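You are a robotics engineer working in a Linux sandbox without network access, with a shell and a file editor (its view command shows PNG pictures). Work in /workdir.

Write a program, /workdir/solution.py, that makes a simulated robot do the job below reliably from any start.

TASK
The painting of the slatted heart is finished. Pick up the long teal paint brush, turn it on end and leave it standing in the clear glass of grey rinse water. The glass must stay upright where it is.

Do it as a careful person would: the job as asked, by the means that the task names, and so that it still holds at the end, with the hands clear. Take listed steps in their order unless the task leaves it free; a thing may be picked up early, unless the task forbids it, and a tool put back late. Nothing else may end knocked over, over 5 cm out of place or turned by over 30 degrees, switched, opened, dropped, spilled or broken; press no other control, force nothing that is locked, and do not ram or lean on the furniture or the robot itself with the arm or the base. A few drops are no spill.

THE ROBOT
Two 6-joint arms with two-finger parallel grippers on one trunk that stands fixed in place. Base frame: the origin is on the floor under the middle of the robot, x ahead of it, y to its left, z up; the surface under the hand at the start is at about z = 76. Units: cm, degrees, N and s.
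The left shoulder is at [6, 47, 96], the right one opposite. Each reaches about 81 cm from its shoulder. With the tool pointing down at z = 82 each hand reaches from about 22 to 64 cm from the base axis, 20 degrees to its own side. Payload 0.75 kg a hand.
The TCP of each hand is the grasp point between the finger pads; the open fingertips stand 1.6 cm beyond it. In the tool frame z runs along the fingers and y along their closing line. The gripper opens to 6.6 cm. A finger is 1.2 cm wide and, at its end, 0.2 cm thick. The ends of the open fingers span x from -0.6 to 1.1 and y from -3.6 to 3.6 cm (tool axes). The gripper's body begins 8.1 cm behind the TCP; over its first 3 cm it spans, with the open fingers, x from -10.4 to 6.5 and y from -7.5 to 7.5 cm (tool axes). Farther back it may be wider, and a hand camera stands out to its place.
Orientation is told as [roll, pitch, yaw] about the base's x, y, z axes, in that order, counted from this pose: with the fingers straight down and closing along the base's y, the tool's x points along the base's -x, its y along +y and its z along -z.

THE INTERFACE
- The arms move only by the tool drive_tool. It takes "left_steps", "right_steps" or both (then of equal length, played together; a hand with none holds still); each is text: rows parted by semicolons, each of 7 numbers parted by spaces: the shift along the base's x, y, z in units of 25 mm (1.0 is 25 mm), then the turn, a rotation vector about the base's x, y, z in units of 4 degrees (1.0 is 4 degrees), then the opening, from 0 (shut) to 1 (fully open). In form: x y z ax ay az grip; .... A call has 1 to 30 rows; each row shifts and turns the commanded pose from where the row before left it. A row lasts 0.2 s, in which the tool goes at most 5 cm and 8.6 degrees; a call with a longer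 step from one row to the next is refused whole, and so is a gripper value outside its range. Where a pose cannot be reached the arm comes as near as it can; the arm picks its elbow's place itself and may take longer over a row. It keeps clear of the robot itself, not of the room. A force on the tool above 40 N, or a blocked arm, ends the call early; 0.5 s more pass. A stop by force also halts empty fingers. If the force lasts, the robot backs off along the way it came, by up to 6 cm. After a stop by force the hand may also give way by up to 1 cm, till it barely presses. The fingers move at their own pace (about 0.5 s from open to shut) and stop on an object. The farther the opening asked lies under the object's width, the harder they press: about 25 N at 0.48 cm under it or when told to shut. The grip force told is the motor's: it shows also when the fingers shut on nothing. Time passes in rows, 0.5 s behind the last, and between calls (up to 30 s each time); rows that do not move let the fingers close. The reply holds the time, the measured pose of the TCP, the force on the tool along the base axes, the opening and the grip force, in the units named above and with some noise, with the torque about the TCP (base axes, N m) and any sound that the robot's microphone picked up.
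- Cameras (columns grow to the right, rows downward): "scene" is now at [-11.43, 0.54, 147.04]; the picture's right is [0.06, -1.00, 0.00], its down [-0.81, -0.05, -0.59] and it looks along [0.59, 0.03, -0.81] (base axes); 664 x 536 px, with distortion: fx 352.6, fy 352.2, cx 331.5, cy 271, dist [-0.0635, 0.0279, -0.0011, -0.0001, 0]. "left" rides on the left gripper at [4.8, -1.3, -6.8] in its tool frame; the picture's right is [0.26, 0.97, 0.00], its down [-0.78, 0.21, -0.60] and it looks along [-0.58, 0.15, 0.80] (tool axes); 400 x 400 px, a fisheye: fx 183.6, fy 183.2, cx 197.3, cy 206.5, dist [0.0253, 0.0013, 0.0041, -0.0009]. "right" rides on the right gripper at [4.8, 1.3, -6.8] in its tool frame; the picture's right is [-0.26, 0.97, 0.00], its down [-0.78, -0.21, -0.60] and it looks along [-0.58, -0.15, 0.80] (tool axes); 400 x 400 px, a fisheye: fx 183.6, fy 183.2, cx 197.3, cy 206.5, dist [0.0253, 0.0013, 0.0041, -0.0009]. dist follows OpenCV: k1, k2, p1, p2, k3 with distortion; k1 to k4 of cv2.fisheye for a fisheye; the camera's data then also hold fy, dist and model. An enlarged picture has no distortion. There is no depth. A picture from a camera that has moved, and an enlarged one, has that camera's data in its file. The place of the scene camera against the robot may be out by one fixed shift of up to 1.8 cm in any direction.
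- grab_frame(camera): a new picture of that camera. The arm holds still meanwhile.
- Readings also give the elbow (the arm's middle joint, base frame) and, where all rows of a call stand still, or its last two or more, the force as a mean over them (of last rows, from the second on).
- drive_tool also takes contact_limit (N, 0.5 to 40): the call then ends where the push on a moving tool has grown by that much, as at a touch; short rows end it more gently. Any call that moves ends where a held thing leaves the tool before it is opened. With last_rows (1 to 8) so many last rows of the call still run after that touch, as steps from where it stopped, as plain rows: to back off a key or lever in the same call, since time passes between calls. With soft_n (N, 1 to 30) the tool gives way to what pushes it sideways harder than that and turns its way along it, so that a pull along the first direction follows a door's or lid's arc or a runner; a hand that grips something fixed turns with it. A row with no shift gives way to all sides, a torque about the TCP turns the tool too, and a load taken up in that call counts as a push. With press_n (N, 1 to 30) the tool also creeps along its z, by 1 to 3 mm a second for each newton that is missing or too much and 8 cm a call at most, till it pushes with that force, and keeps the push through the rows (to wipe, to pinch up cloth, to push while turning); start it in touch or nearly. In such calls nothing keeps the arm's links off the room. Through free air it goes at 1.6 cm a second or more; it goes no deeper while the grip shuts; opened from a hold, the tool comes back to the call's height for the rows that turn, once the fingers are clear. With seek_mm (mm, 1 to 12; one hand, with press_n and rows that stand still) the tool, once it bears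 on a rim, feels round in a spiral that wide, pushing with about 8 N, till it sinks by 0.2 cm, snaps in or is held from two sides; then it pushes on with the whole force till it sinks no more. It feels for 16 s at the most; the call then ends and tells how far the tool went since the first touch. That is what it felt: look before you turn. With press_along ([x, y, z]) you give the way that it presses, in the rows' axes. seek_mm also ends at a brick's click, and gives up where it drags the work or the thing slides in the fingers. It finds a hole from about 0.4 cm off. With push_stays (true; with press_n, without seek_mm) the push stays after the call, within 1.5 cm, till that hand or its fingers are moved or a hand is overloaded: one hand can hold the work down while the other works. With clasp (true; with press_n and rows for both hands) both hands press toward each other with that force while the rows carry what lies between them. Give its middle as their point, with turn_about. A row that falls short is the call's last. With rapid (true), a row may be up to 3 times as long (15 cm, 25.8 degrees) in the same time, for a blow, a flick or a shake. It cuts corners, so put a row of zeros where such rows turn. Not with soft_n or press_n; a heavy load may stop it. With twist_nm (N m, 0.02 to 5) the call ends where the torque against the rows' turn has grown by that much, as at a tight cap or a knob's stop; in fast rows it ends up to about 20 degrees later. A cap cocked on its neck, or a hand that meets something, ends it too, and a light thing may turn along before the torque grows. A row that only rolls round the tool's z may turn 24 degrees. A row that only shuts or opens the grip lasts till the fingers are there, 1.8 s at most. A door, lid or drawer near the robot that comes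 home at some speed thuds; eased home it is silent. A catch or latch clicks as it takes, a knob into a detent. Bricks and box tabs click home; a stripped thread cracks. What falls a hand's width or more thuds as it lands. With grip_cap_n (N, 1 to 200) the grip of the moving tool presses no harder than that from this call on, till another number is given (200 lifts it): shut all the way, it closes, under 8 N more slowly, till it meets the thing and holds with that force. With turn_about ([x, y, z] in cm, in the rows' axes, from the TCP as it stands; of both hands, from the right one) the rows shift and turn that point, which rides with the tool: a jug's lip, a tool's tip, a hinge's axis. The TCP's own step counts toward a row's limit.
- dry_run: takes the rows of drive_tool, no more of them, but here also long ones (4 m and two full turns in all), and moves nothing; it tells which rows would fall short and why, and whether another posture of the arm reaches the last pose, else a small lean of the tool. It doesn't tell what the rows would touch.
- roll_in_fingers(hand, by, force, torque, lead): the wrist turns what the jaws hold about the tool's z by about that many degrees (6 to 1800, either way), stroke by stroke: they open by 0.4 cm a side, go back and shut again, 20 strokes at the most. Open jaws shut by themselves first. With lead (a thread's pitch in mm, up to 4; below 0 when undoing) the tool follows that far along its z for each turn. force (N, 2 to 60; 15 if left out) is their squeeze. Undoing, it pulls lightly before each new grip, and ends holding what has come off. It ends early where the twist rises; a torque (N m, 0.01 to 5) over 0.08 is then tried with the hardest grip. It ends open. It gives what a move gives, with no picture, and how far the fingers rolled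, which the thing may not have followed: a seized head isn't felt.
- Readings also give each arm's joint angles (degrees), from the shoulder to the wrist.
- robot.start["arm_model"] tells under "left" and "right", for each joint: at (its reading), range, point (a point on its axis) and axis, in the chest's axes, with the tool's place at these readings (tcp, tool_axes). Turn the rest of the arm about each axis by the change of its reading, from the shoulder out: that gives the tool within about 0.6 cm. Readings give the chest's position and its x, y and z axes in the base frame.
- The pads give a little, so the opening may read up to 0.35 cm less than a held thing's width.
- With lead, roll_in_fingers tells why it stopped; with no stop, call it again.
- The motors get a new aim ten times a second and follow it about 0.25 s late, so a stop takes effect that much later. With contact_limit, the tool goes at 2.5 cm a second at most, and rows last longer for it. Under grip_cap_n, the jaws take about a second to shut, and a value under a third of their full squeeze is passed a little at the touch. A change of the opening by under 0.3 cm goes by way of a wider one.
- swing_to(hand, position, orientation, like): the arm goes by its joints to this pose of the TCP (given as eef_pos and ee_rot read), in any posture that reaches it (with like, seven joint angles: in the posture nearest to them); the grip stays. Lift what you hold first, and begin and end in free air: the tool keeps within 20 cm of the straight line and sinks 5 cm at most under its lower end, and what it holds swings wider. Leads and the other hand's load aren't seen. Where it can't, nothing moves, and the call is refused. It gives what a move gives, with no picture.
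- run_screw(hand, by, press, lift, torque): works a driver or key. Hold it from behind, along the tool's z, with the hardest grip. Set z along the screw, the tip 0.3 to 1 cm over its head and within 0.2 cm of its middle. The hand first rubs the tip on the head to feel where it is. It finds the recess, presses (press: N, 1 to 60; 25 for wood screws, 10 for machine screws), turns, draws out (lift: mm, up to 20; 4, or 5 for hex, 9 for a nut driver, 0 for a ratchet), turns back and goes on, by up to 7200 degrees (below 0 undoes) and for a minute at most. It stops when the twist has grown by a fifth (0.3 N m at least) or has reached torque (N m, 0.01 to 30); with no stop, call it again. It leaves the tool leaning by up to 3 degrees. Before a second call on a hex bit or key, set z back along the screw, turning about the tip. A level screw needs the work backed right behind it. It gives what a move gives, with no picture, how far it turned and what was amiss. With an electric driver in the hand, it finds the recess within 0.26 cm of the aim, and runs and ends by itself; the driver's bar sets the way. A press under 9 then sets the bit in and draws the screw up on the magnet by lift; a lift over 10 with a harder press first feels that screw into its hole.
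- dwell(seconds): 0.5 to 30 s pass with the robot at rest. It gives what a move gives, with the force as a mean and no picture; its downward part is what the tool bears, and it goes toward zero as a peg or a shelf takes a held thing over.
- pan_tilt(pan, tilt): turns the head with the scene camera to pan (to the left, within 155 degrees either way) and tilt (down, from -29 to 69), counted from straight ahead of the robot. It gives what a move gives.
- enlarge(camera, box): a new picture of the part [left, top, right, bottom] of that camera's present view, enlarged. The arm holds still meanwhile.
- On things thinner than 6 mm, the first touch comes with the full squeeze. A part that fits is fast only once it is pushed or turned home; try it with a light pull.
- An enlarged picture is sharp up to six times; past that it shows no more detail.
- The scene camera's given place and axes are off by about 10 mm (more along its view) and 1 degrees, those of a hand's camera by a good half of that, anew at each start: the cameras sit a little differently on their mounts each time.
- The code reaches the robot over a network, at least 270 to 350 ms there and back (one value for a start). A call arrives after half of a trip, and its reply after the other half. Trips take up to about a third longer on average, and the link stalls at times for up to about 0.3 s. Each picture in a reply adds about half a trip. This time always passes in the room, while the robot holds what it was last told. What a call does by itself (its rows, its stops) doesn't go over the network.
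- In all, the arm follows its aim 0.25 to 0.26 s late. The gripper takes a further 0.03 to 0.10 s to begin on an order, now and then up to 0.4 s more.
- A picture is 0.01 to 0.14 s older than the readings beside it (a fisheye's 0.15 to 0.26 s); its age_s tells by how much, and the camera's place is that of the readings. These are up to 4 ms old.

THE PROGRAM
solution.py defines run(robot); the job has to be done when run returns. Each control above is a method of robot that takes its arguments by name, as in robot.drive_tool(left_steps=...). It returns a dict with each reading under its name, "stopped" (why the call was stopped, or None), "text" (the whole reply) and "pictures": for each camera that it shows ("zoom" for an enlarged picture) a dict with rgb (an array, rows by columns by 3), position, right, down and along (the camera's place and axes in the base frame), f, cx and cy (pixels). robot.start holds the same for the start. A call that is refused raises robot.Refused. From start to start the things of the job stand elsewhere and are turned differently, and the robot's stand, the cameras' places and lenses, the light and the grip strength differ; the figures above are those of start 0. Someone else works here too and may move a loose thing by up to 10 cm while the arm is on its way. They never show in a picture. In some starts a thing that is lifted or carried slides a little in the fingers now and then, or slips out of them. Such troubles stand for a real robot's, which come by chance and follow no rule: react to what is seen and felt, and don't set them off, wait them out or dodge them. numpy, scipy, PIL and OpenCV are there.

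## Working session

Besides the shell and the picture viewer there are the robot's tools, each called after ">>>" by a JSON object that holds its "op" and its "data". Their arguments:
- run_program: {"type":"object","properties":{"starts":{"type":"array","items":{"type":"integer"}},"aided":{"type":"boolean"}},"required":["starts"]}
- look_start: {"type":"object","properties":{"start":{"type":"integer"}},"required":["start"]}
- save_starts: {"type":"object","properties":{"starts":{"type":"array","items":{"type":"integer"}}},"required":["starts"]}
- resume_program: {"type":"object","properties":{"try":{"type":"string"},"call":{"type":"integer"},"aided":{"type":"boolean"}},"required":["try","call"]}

Start 0 reads:
time: 0.0
left_eef_pos: [27.1, 10.5, 109.3]
left_ee_rot: [0.6, 0.3, -0.1]
left_ft_force: [-1.2, 1.1, -0.6]
left_torque: [0.0, 0.02, -0.04]
left_grip_width: 6.59
left_grip_force: 0.0
left_joint angles: [60.0, 13.8, 0.0, 65.6, 0.0, 101.3, 59.9]
left_elbow: [12.55, 35.96, 123.86]
right_eef_pos: [31.89, -15.23, 103.81]
right_ee_rot: [-0.4, 0.6, 0.1]
right_ft_force: [0.0, 0.3, -0.2]
right_torque: [-0.02, 0.02, -0.01]
right_grip_width: 6.6
right_grip_force: 0.1
right_joint angles: [50.7, 10.3, 0.0, 81.0, 0.2, 89.4, 50.5]
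right_elbow: [12.89, -38.15, 124.49]
chest position: [-0.0, -0.01, 95.99]
chest axes: [[1.0, 0.0, 0.0], [0.0, 1.0, 0.0], [0.0, 0.0, 1.0]]
head pan, tilt: [3.4, 53.8]
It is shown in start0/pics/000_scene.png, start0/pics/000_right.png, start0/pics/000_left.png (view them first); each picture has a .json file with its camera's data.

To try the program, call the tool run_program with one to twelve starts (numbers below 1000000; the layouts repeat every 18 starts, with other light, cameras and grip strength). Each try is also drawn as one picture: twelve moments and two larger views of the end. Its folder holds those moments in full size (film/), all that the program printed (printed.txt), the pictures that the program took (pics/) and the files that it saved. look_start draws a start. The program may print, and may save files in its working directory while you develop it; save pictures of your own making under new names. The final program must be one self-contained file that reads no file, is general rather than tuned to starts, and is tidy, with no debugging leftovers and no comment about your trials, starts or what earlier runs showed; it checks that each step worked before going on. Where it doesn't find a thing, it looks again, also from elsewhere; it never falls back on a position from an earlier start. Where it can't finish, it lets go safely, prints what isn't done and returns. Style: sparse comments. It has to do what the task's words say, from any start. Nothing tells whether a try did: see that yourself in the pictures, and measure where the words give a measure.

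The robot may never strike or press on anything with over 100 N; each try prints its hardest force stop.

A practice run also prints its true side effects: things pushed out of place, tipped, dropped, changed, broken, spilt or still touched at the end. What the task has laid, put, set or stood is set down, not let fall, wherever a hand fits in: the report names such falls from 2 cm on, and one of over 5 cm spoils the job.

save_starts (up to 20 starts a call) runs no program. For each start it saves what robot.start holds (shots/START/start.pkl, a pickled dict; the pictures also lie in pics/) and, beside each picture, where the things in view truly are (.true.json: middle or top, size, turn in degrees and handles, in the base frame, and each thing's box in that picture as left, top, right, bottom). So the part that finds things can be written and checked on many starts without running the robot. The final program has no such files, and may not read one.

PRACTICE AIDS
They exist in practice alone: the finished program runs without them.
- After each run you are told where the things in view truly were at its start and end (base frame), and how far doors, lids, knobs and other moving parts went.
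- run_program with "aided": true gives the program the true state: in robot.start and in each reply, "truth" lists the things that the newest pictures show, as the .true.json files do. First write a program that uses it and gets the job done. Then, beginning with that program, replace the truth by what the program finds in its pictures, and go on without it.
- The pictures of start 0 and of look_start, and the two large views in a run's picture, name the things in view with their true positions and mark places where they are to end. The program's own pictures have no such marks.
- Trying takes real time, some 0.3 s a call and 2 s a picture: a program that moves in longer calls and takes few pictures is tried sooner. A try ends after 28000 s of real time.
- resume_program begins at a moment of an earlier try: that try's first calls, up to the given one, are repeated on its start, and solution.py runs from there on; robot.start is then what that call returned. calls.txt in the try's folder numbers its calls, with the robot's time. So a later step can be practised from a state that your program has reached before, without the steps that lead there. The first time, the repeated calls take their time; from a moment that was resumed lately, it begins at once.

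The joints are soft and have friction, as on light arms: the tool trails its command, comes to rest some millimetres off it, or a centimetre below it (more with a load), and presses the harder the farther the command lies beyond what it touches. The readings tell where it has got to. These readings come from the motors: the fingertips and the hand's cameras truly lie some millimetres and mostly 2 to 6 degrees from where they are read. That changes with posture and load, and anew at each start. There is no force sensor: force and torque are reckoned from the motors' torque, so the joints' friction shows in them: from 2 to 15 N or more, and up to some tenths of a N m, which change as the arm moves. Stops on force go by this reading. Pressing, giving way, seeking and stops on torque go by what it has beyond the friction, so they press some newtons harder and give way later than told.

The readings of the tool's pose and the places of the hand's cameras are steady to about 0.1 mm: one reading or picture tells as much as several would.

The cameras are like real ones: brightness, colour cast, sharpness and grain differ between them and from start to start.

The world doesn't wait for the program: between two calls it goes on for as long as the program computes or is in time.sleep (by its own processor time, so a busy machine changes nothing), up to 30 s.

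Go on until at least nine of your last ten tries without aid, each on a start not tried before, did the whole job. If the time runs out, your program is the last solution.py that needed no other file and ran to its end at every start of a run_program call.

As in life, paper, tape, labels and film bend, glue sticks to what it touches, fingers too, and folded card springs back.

```bash
cd /workdir; ls -laR . | head -50; for f in start0/pics/*.json; do echo $f; cat $f; echo; done; nproc; free -g; python3 -c "import cv2,scipy,numpy,sys;print(cv2.__version__,scipy.__version__,numpy.__version__,sys.version)"
```

```text
.:
total 16
drwxr-xr-x  4 agent agent 4096 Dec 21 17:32 .
drwxr-xr-x 22 root  root  4096 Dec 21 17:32 ..
drwxr-xr-x  2 agent agent 4096 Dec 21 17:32 pics
drwxr-xr-x  3 agent agent 4096 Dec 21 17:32 start0

./pics:
total 8
drwxr-xr-x 2 agent agent 4096 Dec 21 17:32 .
drwxr-xr-x 4 agent agent 4096 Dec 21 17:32 ..

./start0:
total 12
drwxr-xr-x 3 agent agent 4096 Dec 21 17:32 .
drwxr-xr-x 4 agent agent 4096 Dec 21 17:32 ..
drwxr-xr-x 2 agent agent 4096 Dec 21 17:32 pics

./start0/pics:
total 824
drwxr-xr-x 2 agent agent   4096 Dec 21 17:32 .
drwxr-xr-x 3 agent agent   4096 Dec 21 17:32 ..
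-rw-r--r-- 1 agent agent    270 Jan  1  1970 000_left.json
-rw-r--r-- 1 agent agent 196988 Jan  1  1970 000_left.png
-rw-r--r-- 1 agent agent    274 Jan  1  1970 000_right.json
-rw-r--r-- 1 agent agent 191252 Jan  1  1970 000_right.png
-rw-r--r-- 1 agent agent    276 Jan  1  1970 000_scene.json
-rw-r--r-- 1 agent agent 429982 Jan  1  1970 000_scene.png
start0/pics/000_left.json
{"position": [22.45, 9.25, 116.09], "right": [-0.253, 0.9674, 0.0099], "down": [0.7789, 0.1977, 0.5953], "along": [0.5739, 0.1583, -0.8035], "f": 183.6, "cx": 197.3, "cy": 206.5, "fy": 183.2, "dist": [0.0253, 0.0013, 0.0041, -0.0009], "model": "fisheye", "age_s": 0.174}
start0/pics/000_right.json
{"position": [27.19, -13.95, 110.68], "right": [0.2553, 0.9668, -0.0099], "down": [0.7817, -0.2005, 0.5907], "along": [0.569, -0.1585, -0.8069], "f": 183.6, "cx": 197.3, "cy": 206.5, "fy": 183.2, "dist": [0.0253, 0.0013, 0.0041, -0.0009], "model": "fisheye", "age_s": 0.176}
start0/pics/000_scene.json
{"position": [-11.43, 0.54, 147.04], "right": [0.0587, -0.9983, 0.0], "down": [-0.8054, -0.0473, -0.5909], "along": [0.5898, 0.0347, -0.8068], "f": 352.6, "cx": 331.5, "cy": 271.0, "fy": 352.2, "dist": [-0.0635, 0.0279, -0.0011, -0.0001, 0], "model": "radial", "age_s": 0.038}
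2
               total        used        free      shared  buff/cache   available
Mem:               3           0           3           0           0           3
Swap:              0           0           0
4.12.0 1.16.1 2.3.5 3.13.15 (main, Aug  5 2026, 12:25:43) [GCC 15.3.0]
```

View /workdir/start0/pics/000_scene.png

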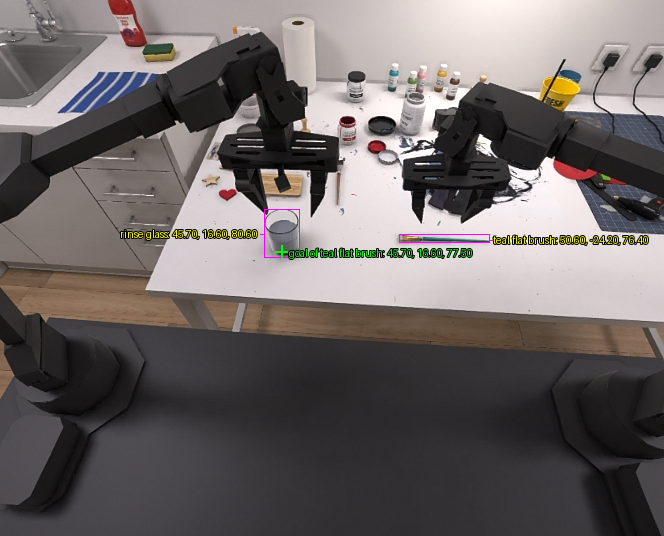

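View /workdir/start0/pics/000_right.png

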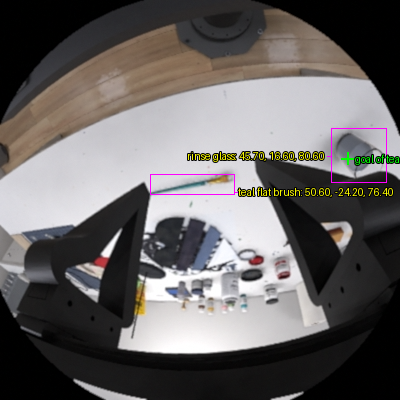

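View /workdir/start0/pics/000_left.png

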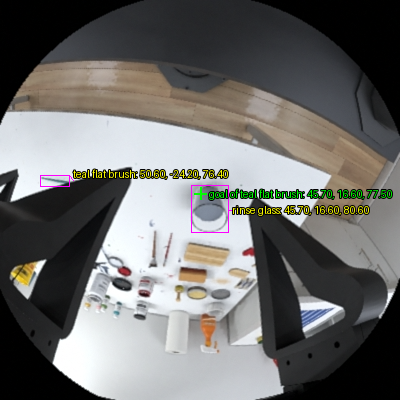

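>>> {"op": "save_starts", "data": {"starts": [0,1,2,3,4,5,6,7,8,9,10,11,12,13,14,15,16,17]}}

```text
shots/0: start.pkl, pics/000_scene.true.json, pics/000_right.true.json, pics/000_left.true.json
shots/1: start.pkl, pics/000_scene.true.json, pics/000_right.true.json, pics/000_left.true.json
shots/2: start.pkl, pics/000_scene.true.json, pics/000_right.true.json, pics/000_left.true.json
shots/3: start.pkl, pics/000_scene.true.json, pics/000_right.true.json, pics/000_left.true.json
shots/4: start.pkl, pics/000_scene.true.json, pics/000_right.true.json, pics/000_left.true.json
shots/5: start.pkl, pics/000_scene.true.json, pics/000_right.true.json, pics/000_left.true.json
shots/6: start.pkl, pics/000_scene.true.json, pics/000_right.true.json, pics/000_left.true.json
shots/7: start.pkl, pics/000_scene.true.json, pics/000_right.true.json, pics/000_left.true.json
shots/8: start.pkl, pics/000_scene.true.json, pics/000_right.true.json, pics/000_left.true.json
shots/9: start.pkl, pics/000_scene.true.json, pics/000_right.true.json, pics/000_left.true.json
shots/10: start.pkl, pics/000_scene.true.json, pics/000_right.true.json, pics/000_left.true.json
shots/11: start.pkl, pics/000_scene.true.json, pics/000_right.true.json, pics/000_left.true.json
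shots/12: start.pkl, pics/000_scene.true.json, pics/000_right.true.json, pics/000_left.true.json
shots/13: start.pkl, pics/000_scene.true.json, pics/000_right.true.json, pics/000_left.true.json
shots/14: start.pkl, pics/000_scene.true.json, pics/000_right.true.json, pics/000_left.true.json
shots/15: start.pkl, pics/000_scene.true.json, pics/000_right.true.json, pics/000_left.true.json
shots/16: start.pkl, pics/000_scene.true.json, pics/000_right.true.json, pics/000_left.true.json
shots/17: start.pkl, pics/000_scene.true.json, pics/000_right.true.json, pics/000_left.true.json
```

```bash
cd /workdir; ls -R shots/0; for c in scene right left; do cat shots/0/pics/000_$c.true.json; echo; done; python3 -c "
import pickle,numpy as np
s=pickle.load(open('shots/0/start.pkl','rb'))
for k,v in s.items():
    if k=='pictures':
        for c,p in v.items():
            print(c,{a:(b if a!='rgb' else b.shape) for a,b in p.items()})
    else: print(k,':',v)
"
```

```text
shots/0:
pics
start.pkl

shots/0/pics:
000_left.json
000_left.png
000_left.true.json
000_right.json
000_right.png
000_right.true.json
000_scene.json
000_scene.png
000_scene.true.json
{"time_s": 0.0, "things": [{"name": "teal flat brush", "centre": [50.6, -24.2, 76.4], "size": [23.9, 1.9, 1.0], "yaw": 92.0, "tilt": 1, "foot_top_z": [75.7, 77.2], "box": [399, 234, 489, 242]}, {"name": "rinse glass", "centre": [45.7, 16.6, 80.6], "size": [8.0, 7.8, 9.2], "yaw": -152.0, "tilt": 0, "foot_top_z": [76.0, 85.2], "box": [264, 209, 299, 257]}]}
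{"time_s": 0.0, "things": [{"name": "teal flat brush", "centre": [50.6, -24.2, 76.4], "size": [23.9, 1.9, 1.0], "yaw": 92.0, "tilt": 1, "foot_top_z": [75.7, 77.2], "box": [150, 174, 234, 194]}, {"name": "rinse glass", "centre": [45.7, 16.6, 80.6], "size": [8.0, 7.8, 9.2], "yaw": -152.0, "tilt": 0, "foot_top_z": [76.0, 85.2], "box": [331, 128, 386, 182]}]}
{"time_s": 0.0, "things": [{"name": "teal flat brush", "centre": [50.6, -24.2, 76.4], "size": [23.9, 1.9, 1.0], "yaw": 92.0, "tilt": 1, "foot_top_z": [75.7, 77.2], "box": [40, 175, 69, 186]}, {"name": "rinse glass", "centre": [45.7, 16.6, 80.6], "size": [8.0, 7.8, 9.2], "yaw": -152.0, "tilt": 0, "foot_top_z": [76.0, 85.2], "box": [191, 185, 228, 232]}]}
stopped : None
text : time: 0.0
left_eef_pos: [27.1, 10.5, 109.3]
left_ee_rot: [0.6, 0.3, -0.1]
left_ft_force: [-1.2, 1.1, -0.6]
left_torque: [0.0, 0.02, -0.04]
left_grip_width: 6.59
left_grip_force: 0.0
left_joint angles: [60.0, 13.8, 0.0, 65.6, 0.0, 101.3, 59.9]
left_elbow: [12.55, 35.96, 123.86]
right_eef_pos: [31.89, -15.23, 103.81]
right_ee_rot: [-0.4, 0.6, 0.1]
right_ft_force: [0.0, 0.3, -0.2]
right_torque: [-0.02, 0.02, -0.01]
right_grip_width: 6.6
right_grip_force: 0.1
right_joint angles: [50.7, 10.3, 0.0, 81.0, 0.2, 89.4, 50.5]
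right_elbow: [12.89, -38.15, 124.49]
chest position: [-0.0, -0.01, 95.99]
chest axes: [[1.0, 0.0, 0.0], [0.0, 1.0, 0.0], [0.0, 0.0, 1.0]]
head pan, tilt: [3.4, 53.8]
time : 0.0
left_eef_pos : [27.1, 10.5, 109.3]
left_ee_rot : [0.6, 0.3, -0.1]
left_ft_force : [-1.2, 1.1, -0.6]
left_torque : [0.0, 0.02, -0.04]
left_grip_width : 6.59
left_grip_force : 0.0
left_joint angles : [60.0, 13.8, 0.0, 65.6, 0.0, 101.3, 59.9]
left_elbow : [12.55, 35.96, 123.86]
right_eef_pos : [31.89, -15.23, 103.81]
right_ee_rot : [-0.4, 0.6, 0.1]
right_ft_force : [0.0, 0.3, -0.2]
right_torque : [-0.02, 0.02, -0.01]
right_grip_width : 6.6
right_grip_force : 0.1
right_joint angles : [50.7, 10.3, 0.0, 81.0, 0.2, 89.4, 50.5]
right_elbow : [12.89, -38.15, 124.49]
chest position : [-0.0, -0.01, 95.99]
chest axes : [[1.0, 0.0, 0.0], [0.0, 1.0, 0.0], [0.0, 0.0, 1.0]]
head pan, tilt : [3.4, 53.8]
scene {'position': array([-11.43,   0.54, 147.04]), 'right': array([ 0.0587, -0.9983,  0.    ]), 'down': array([-0.8054, -0.0473, -0.5909]), 'along': array([ 0.5898,  0.0347, -0.8068]), 'f': 352.6, 'cx': 331.5, 'cy': 271.0, 'fy': 352.2, 'dist': array([-0.0635,  0.0279, -0.0011, -0.0001,  0.    ]), 'model': 'radial', 'age_s': 0.038, 'rgb': (536, 664, 3)}
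right {'position': array([ 27.19, -13.95, 110.68]), 'right': array([ 0.2553,  0.9668, -0.0099]), 'down': array([ 0.7817, -0.2005,  0.5907]), 'along': array([ 0.569 , -0.1585, -0.8069]), 'f': 183.6, 'cx': 197.3, 'cy': 206.5, 'fy': 183.2, 'dist': array([ 0.0253,  0.0013,  0.0041, -0.0009]), 'model': 'fisheye', 'age_s': 0.176, 'rgb': (400, 400, 3)}
left {'position': array([ 22.45,   9.25, 116.09]), 'right': array([-0.253 ,  0.9674,  0.0099]), 'down': array([0.7789, 0.1977, 0.5953]), 'along': array([ 0.5739,  0.1583, -0.8035]), 'f': 183.6, 'cx': 197.3, 'cy': 206.5, 'fy': 183.2, 'dist': array([ 0.0253,  0.0013,  0.0041, -0.0009]), 'model': 'fisheye', 'age_s': 0.174, 'rgb': (400, 400, 3)}
arm_model : {'left': {'at': [60.0, 13.75, 0.0, 65.61, -0.02, 101.3, 59.86], 'range': [[-175.0, 175.0], [-104.0, 70.0], [0.0, 0.0], [2.0, 178.0], [-175.0, 175.0], [-105.0, 126.0], [-175.0, 175.0]], 'point': [[6.0, 47.0, -4.8], [6.0, 47.0, 0.0], [6.0, 47.0, 0.0], [12.46, 35.82, 27.72], [22.29, 18.79, 31.42], [27.2, 10.28, 33.26], [27.15, 10.39, 22.79]], 'axis': [[0.0, 0.0, -1.0], [0.866, 0.5001, 0.0], [0.0, 0.0, 0.0], [0.866, 0.5001, 0.0], [-0.4915, 0.8511, -0.1846], [0.8659, 0.5001, 0.0004], [0.0054, -0.0101, 0.9999]], 'slides': [False, False, False, False, False, False, False], 'tcp': [27.1, 10.49, 13.29], 'tool_axes': [[-1.0, 0.0016, 0.0046], [0.0016, 0.9999, 0.0101], [-0.0046, 0.0101, -0.9999]]}, 'right': {'at': [50.7, 10.29, 0.0, 80.98, 0.24, 89.42, 50.53], 'range': [[-175.0, 175.0], [-104.0, 70.0], [0.0, 0.0], [2.0, 178.0], [-175.0, 175.0], [-105.0, 126.0], [-175.0, 175.0]], 'point': [[6.0, -47.0, -4.81], [6.0, -47.0, 0.0], [6.0, -47.0, 0.0], [13.1, -38.32, 28.45], [25.77, -22.85, 28.01], [32.1, -15.11, 27.79], [31.99, -15.18, 17.32]], 'axis': [[0.0, 0.0, 1.0], [-0.7739, 0.6333, 0.0], [0.0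, 0.0, 0.0], [-0.7739, 0.6333, 0.0], [0.6332, 0.7737, -0.0221], [-0.7738, 0.6334, 0.0041], [-0.0108, -0.0067, -0.9999]], 'slides': [False, False, False, False, False, False, False], 'tcp': [31.89, -15.24, 7.82], 'tool_axes': [[-0.9999, -0.0022, 0.01], [-0.0022, 1.0, -0.0066], [-0.01, -0.0067, -0.9999]]}}
```

```bash
cd /workdir; python3 -c "
import json,pickle
for i in range(18):
    t=json.load(open(f'shots/{i}/pics/000_scene.true.json'))
    s=pickle.load(open(f'shots/{i}/start.pkl','rb'))
    print(i,json.dumps(t))
    print('   ',s['left_eef_pos'],s['right_eef_pos'],s['pictures']['scene']['position'], s.get('head pan, tilt'))
"
python3 -c "
from PIL import Image
for k in range(3):
    W=Image.new('RGB',(664*3,536*2))
    for j in range(6):
        W.paste(Image.open(f'shots/{k*6+j}/pics/000_scene.png'),((j%3)*664,(j//3)*536))
    W.save(f'/tmp/m{k}.png')
"
```

```text
0 {"time_s": 0.0, "things": [{"name": "teal flat brush", "centre": [50.6, -24.2, 76.4], "size": [23.9, 1.9, 1.0], "yaw": 92.0, "tilt": 1, "foot_top_z": [75.7, 77.2], "box": [399, 234, 489, 242]}, {"name": "rinse glass", "centre": [45.7, 16.6, 80.6], "size": [8.0, 7.8, 9.2], "yaw": -152.0, "tilt": 0, "foot_top_z": [76.0, 85.2], "box": [264, 209, 299, 257]}]}
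    [27.1, 10.5, 109.3] [31.89, -15.23, 103.81] [-11.43   0.54 147.04] [3.4, 53.8]
1 {"time_s": 0.0, "things": [{"name": "teal flat brush", "centre": [38.0, -10.4, 76.4], "size": [23.9, 1.9, 1.0], "yaw": 139.0, "tilt": 1, "foot_top_z": [75.7, 77.2], "box": [313, 283, 355, 338]}, {"name": "rinse glass", "centre": [41.2, 13.2, 80.6], "size": [8.0, 7.8, 9.2], "yaw": -104.0, "tilt": 0, "foot_top_z": [76.0, 85.2], "box": [240, 282, 272, 319]}]}
    [31.33, 16.64, 107.1] [32.63, -13.76, 103.81] [-10.73  -1.62 148.03] [-9.2, 48.0]
2 {"time_s": 0.0, "things": [{"name": "teal flat brush", "centre": [42.7, -15.9, 76.4], "size": [23.9, 1.9, 1.0], "yaw": 4.0, "tilt": 1, "foot_top_z": [75.7, 77.2], "box": [366, 302, 385, 365]}, {"name": "rinse glass", "centre": [40.0, 12.7, 80.6], "size": [8.0, 7.8, 9.2], "yaw": 31.0, "tilt": 0, "foot_top_z": [76.0, 85.2], "box": [267, 312, 296, 350]}]}
    [32.87, 13.3, 103.78] [31.78, -15.64, 103.88] [ -9.8   -0.3  149.26] [-1.6, 41.3]
3 {"time_s": 0.0, "things": [{"name": "teal flat brush", "centre": [37.0, -18.7, 76.4], "size": [23.9, 1.9, 1.0], "yaw": -116.0, "tilt": 1, "foot_top_z": [75.7, 77.2], "box": [291, 265, 377, 279]}, {"name": "rinse glass", "centre": [40.3, 10.6, 80.6], "size": [8.0, 7.8, 9.2], "yaw": 13.0, "tilt": 0, "foot_top_z": [76.0, 85.2], "box": [200, 254, 239, 298]}, {"name": "pine plaque", "centre": [58.0, 22.0, 76.6], "size": [14.0, 9.0, 1.2], "yaw": -90.0, "tilt": 0, "foot_top_z": [76.0, 77.2], "box": [156, 230, 207, 263]}, {"name": "fine brush", "centre": [59.9, 9.1, 76.4], "size": [17.9, 0.8, 0.8], "yaw": -2.0, "tilt": 9, "foot_top_z": [75.8, 76.9], "box": [221, 212, 227, 256]}, {"name": "small wooden heart", "centre": [52.9, 36.0, 76.3], "size": [5.0, 4.5, 0.6], "yaw": -80.0, "tilt": 0, "foot_top_z": [76.0, 76.6], "box":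 [123, 263, 141, 277]}, {"name": "wide brush", "centre": [61.0, 4.6, 76.5], "size": [19.9, 2.8, 1.0], "yaw": 2.0, "tilt": 9, "foot_top_z": [75.7, 77.3], "box": [230, 204, 245, 251]}]}
    [33.26, 12.15, 103.77] [30.77, -17.6, 108.77] [-12.02  -2.51 146.78] [-16.1, 55.5]
4 {"time_s": 0.0, "things": [{"name": "teal flat brush", "centre": [32.5, -10.7, 76.4], "size": [23.9, 1.9, 1.0], "yaw": -75.0, "tilt": 1, "foot_top_z": [75.7, 77.2], "box": [383, 340, 479, 349]}, {"name": "rinse glass", "centre": [32.6, 19.9, 80.6], "size": [8.0, 7.8, 9.2], "yaw": -139.0, "tilt": 0, "foot_top_z": [76.0, 85.2], "box": [298, 284, 330, 328]}, {"name": "fine brush", "centre": [59.9, 9.1, 76.4], "size": [17.9, 0.8, 0.8], "yaw": -2.0, "tilt": 9, "foot_top_z": [75.8, 76.9], "box": [367, 235, 380, 274]}, {"name": "wide brush", "centre": [61.0, 4.6, 76.5], "size": [19.9, 2.8, 1.0], "yaw": 2.0, "tilt": 9, "foot_top_z": [75.7, 77.3], "box": [383, 232, 396, 277]}]}
    [29.53, 19.6, 110.65] [34.16, -9.27, 103.69] [-11.04   2.5  147.86] [14.5, 48.9]
5 {"time_s": 0.0, "things": [{"name": "teal flat brush", "centre": [33.8, -11.1, 76.4], "size": [23.9, 1.9, 1.0], "yaw": -26.0, "tilt": 1, "foot_top_z": [75.7, 77.2], "box": [400, 196, 455, 256]}, {"name": "rinse glass", "centre": [37.3, 8.2, 80.6], "size": [8.0, 7.8, 9.2], "yaw": -134.0, "tilt": 0, "foot_top_z": [76.0, 85.2], "box": [347, 165, 379, 210]}]}
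    [27.49, 9.39, 108.26] [36.96, -19.6, 103.83] [-13.78   1.95 145.2 ] [15.7, 66.6]
6 {"time_s": 0.0, "things": [{"name": "teal flat brush", "centre": [34.5, -11.9, 76.4], "size": [23.9, 1.9, 1.0], "yaw": 57.0, "tilt": 1, "foot_top_z": [75.7, 77.2], "box": [312, 268, 406, 314]}, {"name": "rinse glass", "centre": [32.5, 8.2, 80.6], "size": [8.0, 7.8, 9.2], "yaw": 22.0, "tilt": 0, "foot_top_z": [76.0, 85.2], "box": [248, 267, 288, 318]}]}
    [27.68, 8.73, 106.07] [27.23, -10.04, 110.51] [-11.4   -0.82 147.1 ] [-5.1, 53.5]
7 {"time_s": 0.0, "things": [{"name": "teal flat brush", "centre": [32.0, -14.9, 76.4], "size": [23.9, 1.9, 1.0], "yaw": -106.0, "tilt": 1, "foot_top_z": [75.7, 77.2], "box": [296, 244, 392, 252]}, {"name": "rinse glass", "centre": [43.9, 12.9, 80.6], "size": [8.0, 7.8, 9.2], "yaw": -98.0, "tilt": 0, "foot_top_z": [76.0, 85.2], "box": [202, 197, 242, 243]}, {"name": "pine plaque", "centre": [63.0, 17.0, 76.6], "size": [14.0, 9.0, 1.2], "yaw": -90.0, "tilt": 0, "foot_top_z": [76.0, 77.2], "box": [184, 167, 235, 199]}, {"name": "small wooden heart", "centre": [57.9, 31.0, 76.3], "size": [5.0, 4.5, 0.6], "yaw": -80.0, "tilt": 0, "foot_top_z": [76.0, 76.6], "box": [151, 197, 169, 211]}, {"name": "fine brush", "centre": [64.9, 4.1, 76.4], "size": [17.9, 0.8, 0.8], "yaw": -2.0, "tilt": 9, "foot_top_z": [75.8, 76.9], "box": [249, 150, 257, 193]}]}
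    [32.66, 13.73, 103.73] [31.33, -16.57, 109.61] [-12.47  -1.99 146.22] [-13.6, 59.1]
8 {"time_s": 0.0, "things": [{"name": "teal flat brush", "centre": [32.9, -10.3, 76.4], "size": [23.9, 1.9, 1.0], "yaw": -68.0, "tilt": 1, "foot_top_z": [75.7, 77.2], "box": [314, 310, 384, 341]}, {"name": "rinse glass", "centre": [42.9, 8.5, 80.6], "size": [8.0, 7.8, 9.2], "yaw": -65.0, "tilt": 0, "foot_top_z": [76.0, 85.2], "box": [275, 275, 302, 311]}]}
    [27.36, 9.79, 108.97] [35.98, -21.36, 106.41] [-10.43  -0.58 148.29] [-3.2, 46.5]
9 {"time_s": 0.0, "things": [{"name": "teal flat brush", "centre": [34.3, 9.3, 76.4], "size": [23.9, 1.9, 1.0], "yaw": -29.0, "tilt": 1, "foot_top_z": [75.7, 77.2], "box": [302, 319, 360, 381]}, {"name": "rinse glass", "centre": [52.0, 31.6, 80.6], "size": [8.0, 7.8, 9.2], "yaw": 101.0, "tilt": 0, "foot_top_z": [76.0, 85.2], "box": [255, 263, 284, 300]}, {"name": "small wooden heart", "centre": [57.9, 51.0, 76.3], "size": [5.0, 4.5, 0.6], "yaw": -80.0, "tilt": 0, "foot_top_z": [76.0, 76.6], "box": [217, 268, 232, 277]}, {"name": "pine plaque", "centre": [63.0, 37.0, 76.6], "size": [14.0, 9.0, 1.2], "yaw": -90.0, "tilt": 0, "foot_top_z": [76.0, 77.2], "box": [244, 255, 289, 278]}]}
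    [35.36, 40.27, 111.2] [28.9, 1.52, 103.5] [-10.22   1.63 148.78] [8.8, 43.8]
10 {"time_s": 0.0, "things": [{"name": "teal flat brush", "centre": [46.2, -10.1, 76.4], "size": [23.9, 1.9, 1.0], "yaw": 101.0, "tilt": 1, "foot_top_z": [75.7, 77.2], "box": [296, 191, 362, 211]}, {"name": "rinse glass", "centre": [33.9, 7.8, 80.6], "size": [8.0, 7.8, 9.2], "yaw": 82.0, "tilt": 0, "foot_top_z": [76.0, 85.2], "box": [263, 209, 292, 246]}, {"name": "pine plaque", "centre": [63.0, 27.0, 76.6], "size": [14.0, 9.0, 1.2], "yaw": -90.0, "tilt": 0, "foot_top_z": [76.0, 77.2], "box": [203, 167, 243, 190]}]}
    [31.88, 15.55, 106.25] [32.93, -12.92, 103.79] [-13.04  -1.23 145.62] [-9.1, 63.4]
11 {"time_s": 0.0, "things": [{"name": "teal flat brush", "centre": [30.1, -17.4, 76.4], "size": [23.9, 1.9, 1.0], "yaw": -84.0, "tilt": 1, "foot_top_z": [75.7, 77.2], "box": [345, 291, 430, 306]}, {"name": "rinse glass", "centre": [40.7, 10.3, 80.6], "size": [8.0, 7.8, 9.2], "yaw": 162.0, "tilt": 0, "foot_top_z": [76.0, 85.2], "box": [270, 242, 301, 283]}, {"name": "small wooden heart", "centre": [52.9, 26.0, 76.3], "size": [5.0, 4.5, 0.6], "yaw": -80.0, "tilt": 0, "foot_top_z": [76.0, 76.6], "box": [234, 237, 250, 249]}, {"name": "pine plaque", "centre": [58.0, 12.0, 76.6], "size": [14.0, 9.0, 1.2], "yaw": -90.0, "tilt": 0, "foot_top_z": [76.0, 77.2], "box": [264, 219, 307, 242]}, {"name": "fine brush", "centre": [59.9, -0.9, 76.4], "size": [17.9, 0.8, 0.8], "yaw": -2.0, "tilt": 9, "foot_top_z": [75.8, 76.9], "box": [324, 207, 326, 246]}, {"name": "wooden star", "centre": [59.3, 32.6, 76.3], "size": [5.4, 5.2, 0.6], "yaw": -70.0, "tilt": 0, "foot_top_z": [76.0, 76.6], "box": [217, 224, 233, 237]}, {"name": "wide brush", "centre": [61.0, -5.4, 76.5], "size": [19.9, 2.8, 1.0], "yaw": 2.0, "tilt":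 9, "foot_top_z": [75.7, 77.3], "box": [332, 202, 342, 244]}]}
    [33.15, 12.49, 103.75] [31.7, -15.89, 103.87] [-11.61  -0.32 146.84] [-2.0, 55.1]
12 {"time_s": 0.0, "things": [{"name": "teal flat brush", "centre": [44.1, -11.5, 76.4], "size": [23.9, 1.9, 1.0], "yaw": 90.0, "tilt": 1, "foot_top_z": [75.7, 77.2], "box": [308, 273, 382, 282]}, {"name": "rinse glass", "centre": [41.7, 11.1, 80.6], "size": [8.0, 7.8, 9.2], "yaw": -150.0, "tilt": 0, "foot_top_z": [76.0, 85.2], "box": [256, 261, 286, 299]}, {"name": "pine plaque", "centre": [58.0, 22.0, 76.6], "size": [14.0, 9.0, 1.2], "yaw": -90.0, "tilt": 0, "foot_top_z": [76.0, 77.2], "box": [222, 241, 265, 265]}, {"name": "small wooden heart", "centre": [52.9, 36.0, 76.3], "size": [5.0, 4.5, 0.6], "yaw": -80.0, "tilt": 0, "foot_top_z": [76.0, 76.6], "box": [192, 262, 208, 273]}, {"name": "fine brush", "centre": [59.9, 9.0, 76.4], "size": [17.9, 0.8, 0.8], "yaw": -2.0, "tilt": 9, "foot_top_z": [75.8, 76.9], "box": [280, 227, 283, 263]}]}
    [30.89, 17.34, 107.3] [27.63, -8.78, 106.89] [-11.1   -1.32 147.52] [-7.8, 51.0]
13 {"time_s": 0.0, "things": [{"name": "teal flat brush", "centre": [33.9, -21.0, 76.4], "size": [23.9, 1.9, 1.0], "yaw": 36.0, "tilt": 1, "foot_top_z": [75.7, 77.2], "box": [310, 314, 384, 364]}, {"name": "rinse glass", "centre": [37.8, 8.9, 80.6], "size": [8.0, 7.8, 9.2], "yaw": -8.0, "tilt": 0, "foot_top_z": [76.0, 85.2], "box": [206, 320, 245, 366]}, {"name": "fine brush", "centre": [64.9, 14.0, 76.4], "size": [17.9, 0.8, 0.8], "yaw": -2.0, "tilt": 9, "foot_top_z": [75.8, 76.9], "box": [208, 269, 211, 305]}, {"name": "pine plaque", "centre": [63.0, 27.0, 76.6], "size": [14.0, 9.0, 1.2], "yaw": -90.0, "tilt": 0, "foot_top_z": [76.0, 77.2], "box": [140, 280, 190, 312]}, {"name": "wide brush", "centre":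 [66.0, 9.6, 76.5], "size": [19.9, 2.8, 1.0], "yaw": 2.0, "tilt": 9, "foot_top_z": [75.7, 77.3], "box": [217, 257, 226, 301]}]}
    [33.53, 11.59, 103.77] [29.38, -19.81, 112.49] [-10.64  -2.89 148.55] [-16.0, 45.1]
14 {"time_s": 0.0, "things": [{"name": "teal flat brush", "centre": [52.0, -8.8, 76.4], "size": [23.9, 1.9, 1.0], "yaw": -91.0, "tilt": 1, "foot_top_z": [75.7, 77.2], "box": [276, 201, 338, 216]}, {"name": "rinse glass", "centre": [43.2, 2.2, 80.6], "size": [8.0, 7.8, 9.2], "yaw": -178.0, "tilt": 0, "foot_top_z": [76.0, 85.2], "box": [248, 210, 281, 252]}]}
    [28.37, 5.9, 109.55] [31.41, -16.43, 103.86] [-12.62  -2.37 146.18] [-16.4, 59.4]
15 {"time_s": 0.0, "things": [{"name": "teal flat brush", "centre": [37.0, -10.8, 76.4], "size": [23.9, 1.9, 1.0], "yaw": 99.0, "tilt": 1, "foot_top_z": [75.7, 77.2], "box": [355, 318, 454, 326]}, {"name": "rinse glass", "centre": [43.6, 11.1, 80.6], "size": [8.0, 7.8, 9.2], "yaw": -21.0, "tilt": 0, "foot_top_z": [76.0, 85.2], "box": [300, 257, 334, 303]}]}
    [26.95, 10.84, 108.61] [33.33, -11.95, 103.77] [-10.8    1.29 147.88] [7.4, 48.8]
16 {"time_s": 0.0, "things": [{"name": "teal flat brush", "centre": [36.4, -12.9, 76.4], "size": [23.9, 1.9, 1.0], "yaw": 130.0, "tilt": 1, "foot_top_z": [75.7, 77.2], "box": [374, 188, 443, 224]}, {"name": "rinse glass", "centre": [23.4, 10.2, 80.6], "size": [8.0, 7.8, 9.2], "yaw": -84.0, "tilt": 0, "foot_top_z": [76.0, 85.2], "box": [307, 198, 339, 237]}, {"name": "pine plaque", "centre": [58.0, 22.0, 76.6], "size": [14.0, 9.0, 1.2], "yaw": -90.0, "tilt": 0, "foot_top_z": [76.0, 77.2], "box": [286, 119, 332, 147]}, {"name": "fine brush", "centre": [59.9, 9.0, 76.4], "size": [17.9, 0.8, 0.8], "yaw": -2.0, "tilt": 9, "foot_top_z": [75.8, 76.9], "box": [343, 122, 354, 155]}, {"name": "wide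 brush", "centre": [61.0, 4.6, 76.5], "size": [19.9, 2.8, 1.0], "yaw": 2.0, "tilt": 9, "foot_top_z": [75.7, 77.3], "box": [360, 112, 371, 156]}, {"name": "small wooden heart", "centre": [52.9, 36.0, 76.3], "size": [5.0, 4.5, 0.6], "yaw": -80.0, "tilt": 0, "foot_top_z": [76.0, 76.6], "box": [257, 133, 273, 144]}]}
    [33.78, 10.6, 103.72] [27.12, -10.18, 109.03] [-14.04   1.31 144.93] [11.1, 68.8]
17 {"time_s": 0.0, "things": [{"name": "teal flat brush", "centre": [31.7, -13.2, 76.4], "size": [23.9, 1.9, 1.0], "yaw": 70.0, "tilt": 1, "foot_top_z": [75.7, 77.2], "box": [351, 235, 432, 272]}, {"name": "rinse glass", "centre": [35.5, 29.5, 80.6], "size": [8.0, 7.8, 9.2], "yaw": 82.0, "tilt": 0, "foot_top_z": [76.0, 85.2], "box": [219, 198, 256, 240]}]}
    [27.48, 22.4, 114.36] [28.27, -6.65, 109.11] [-12.73   0.74 145.82] [5.3, 61.9]
```

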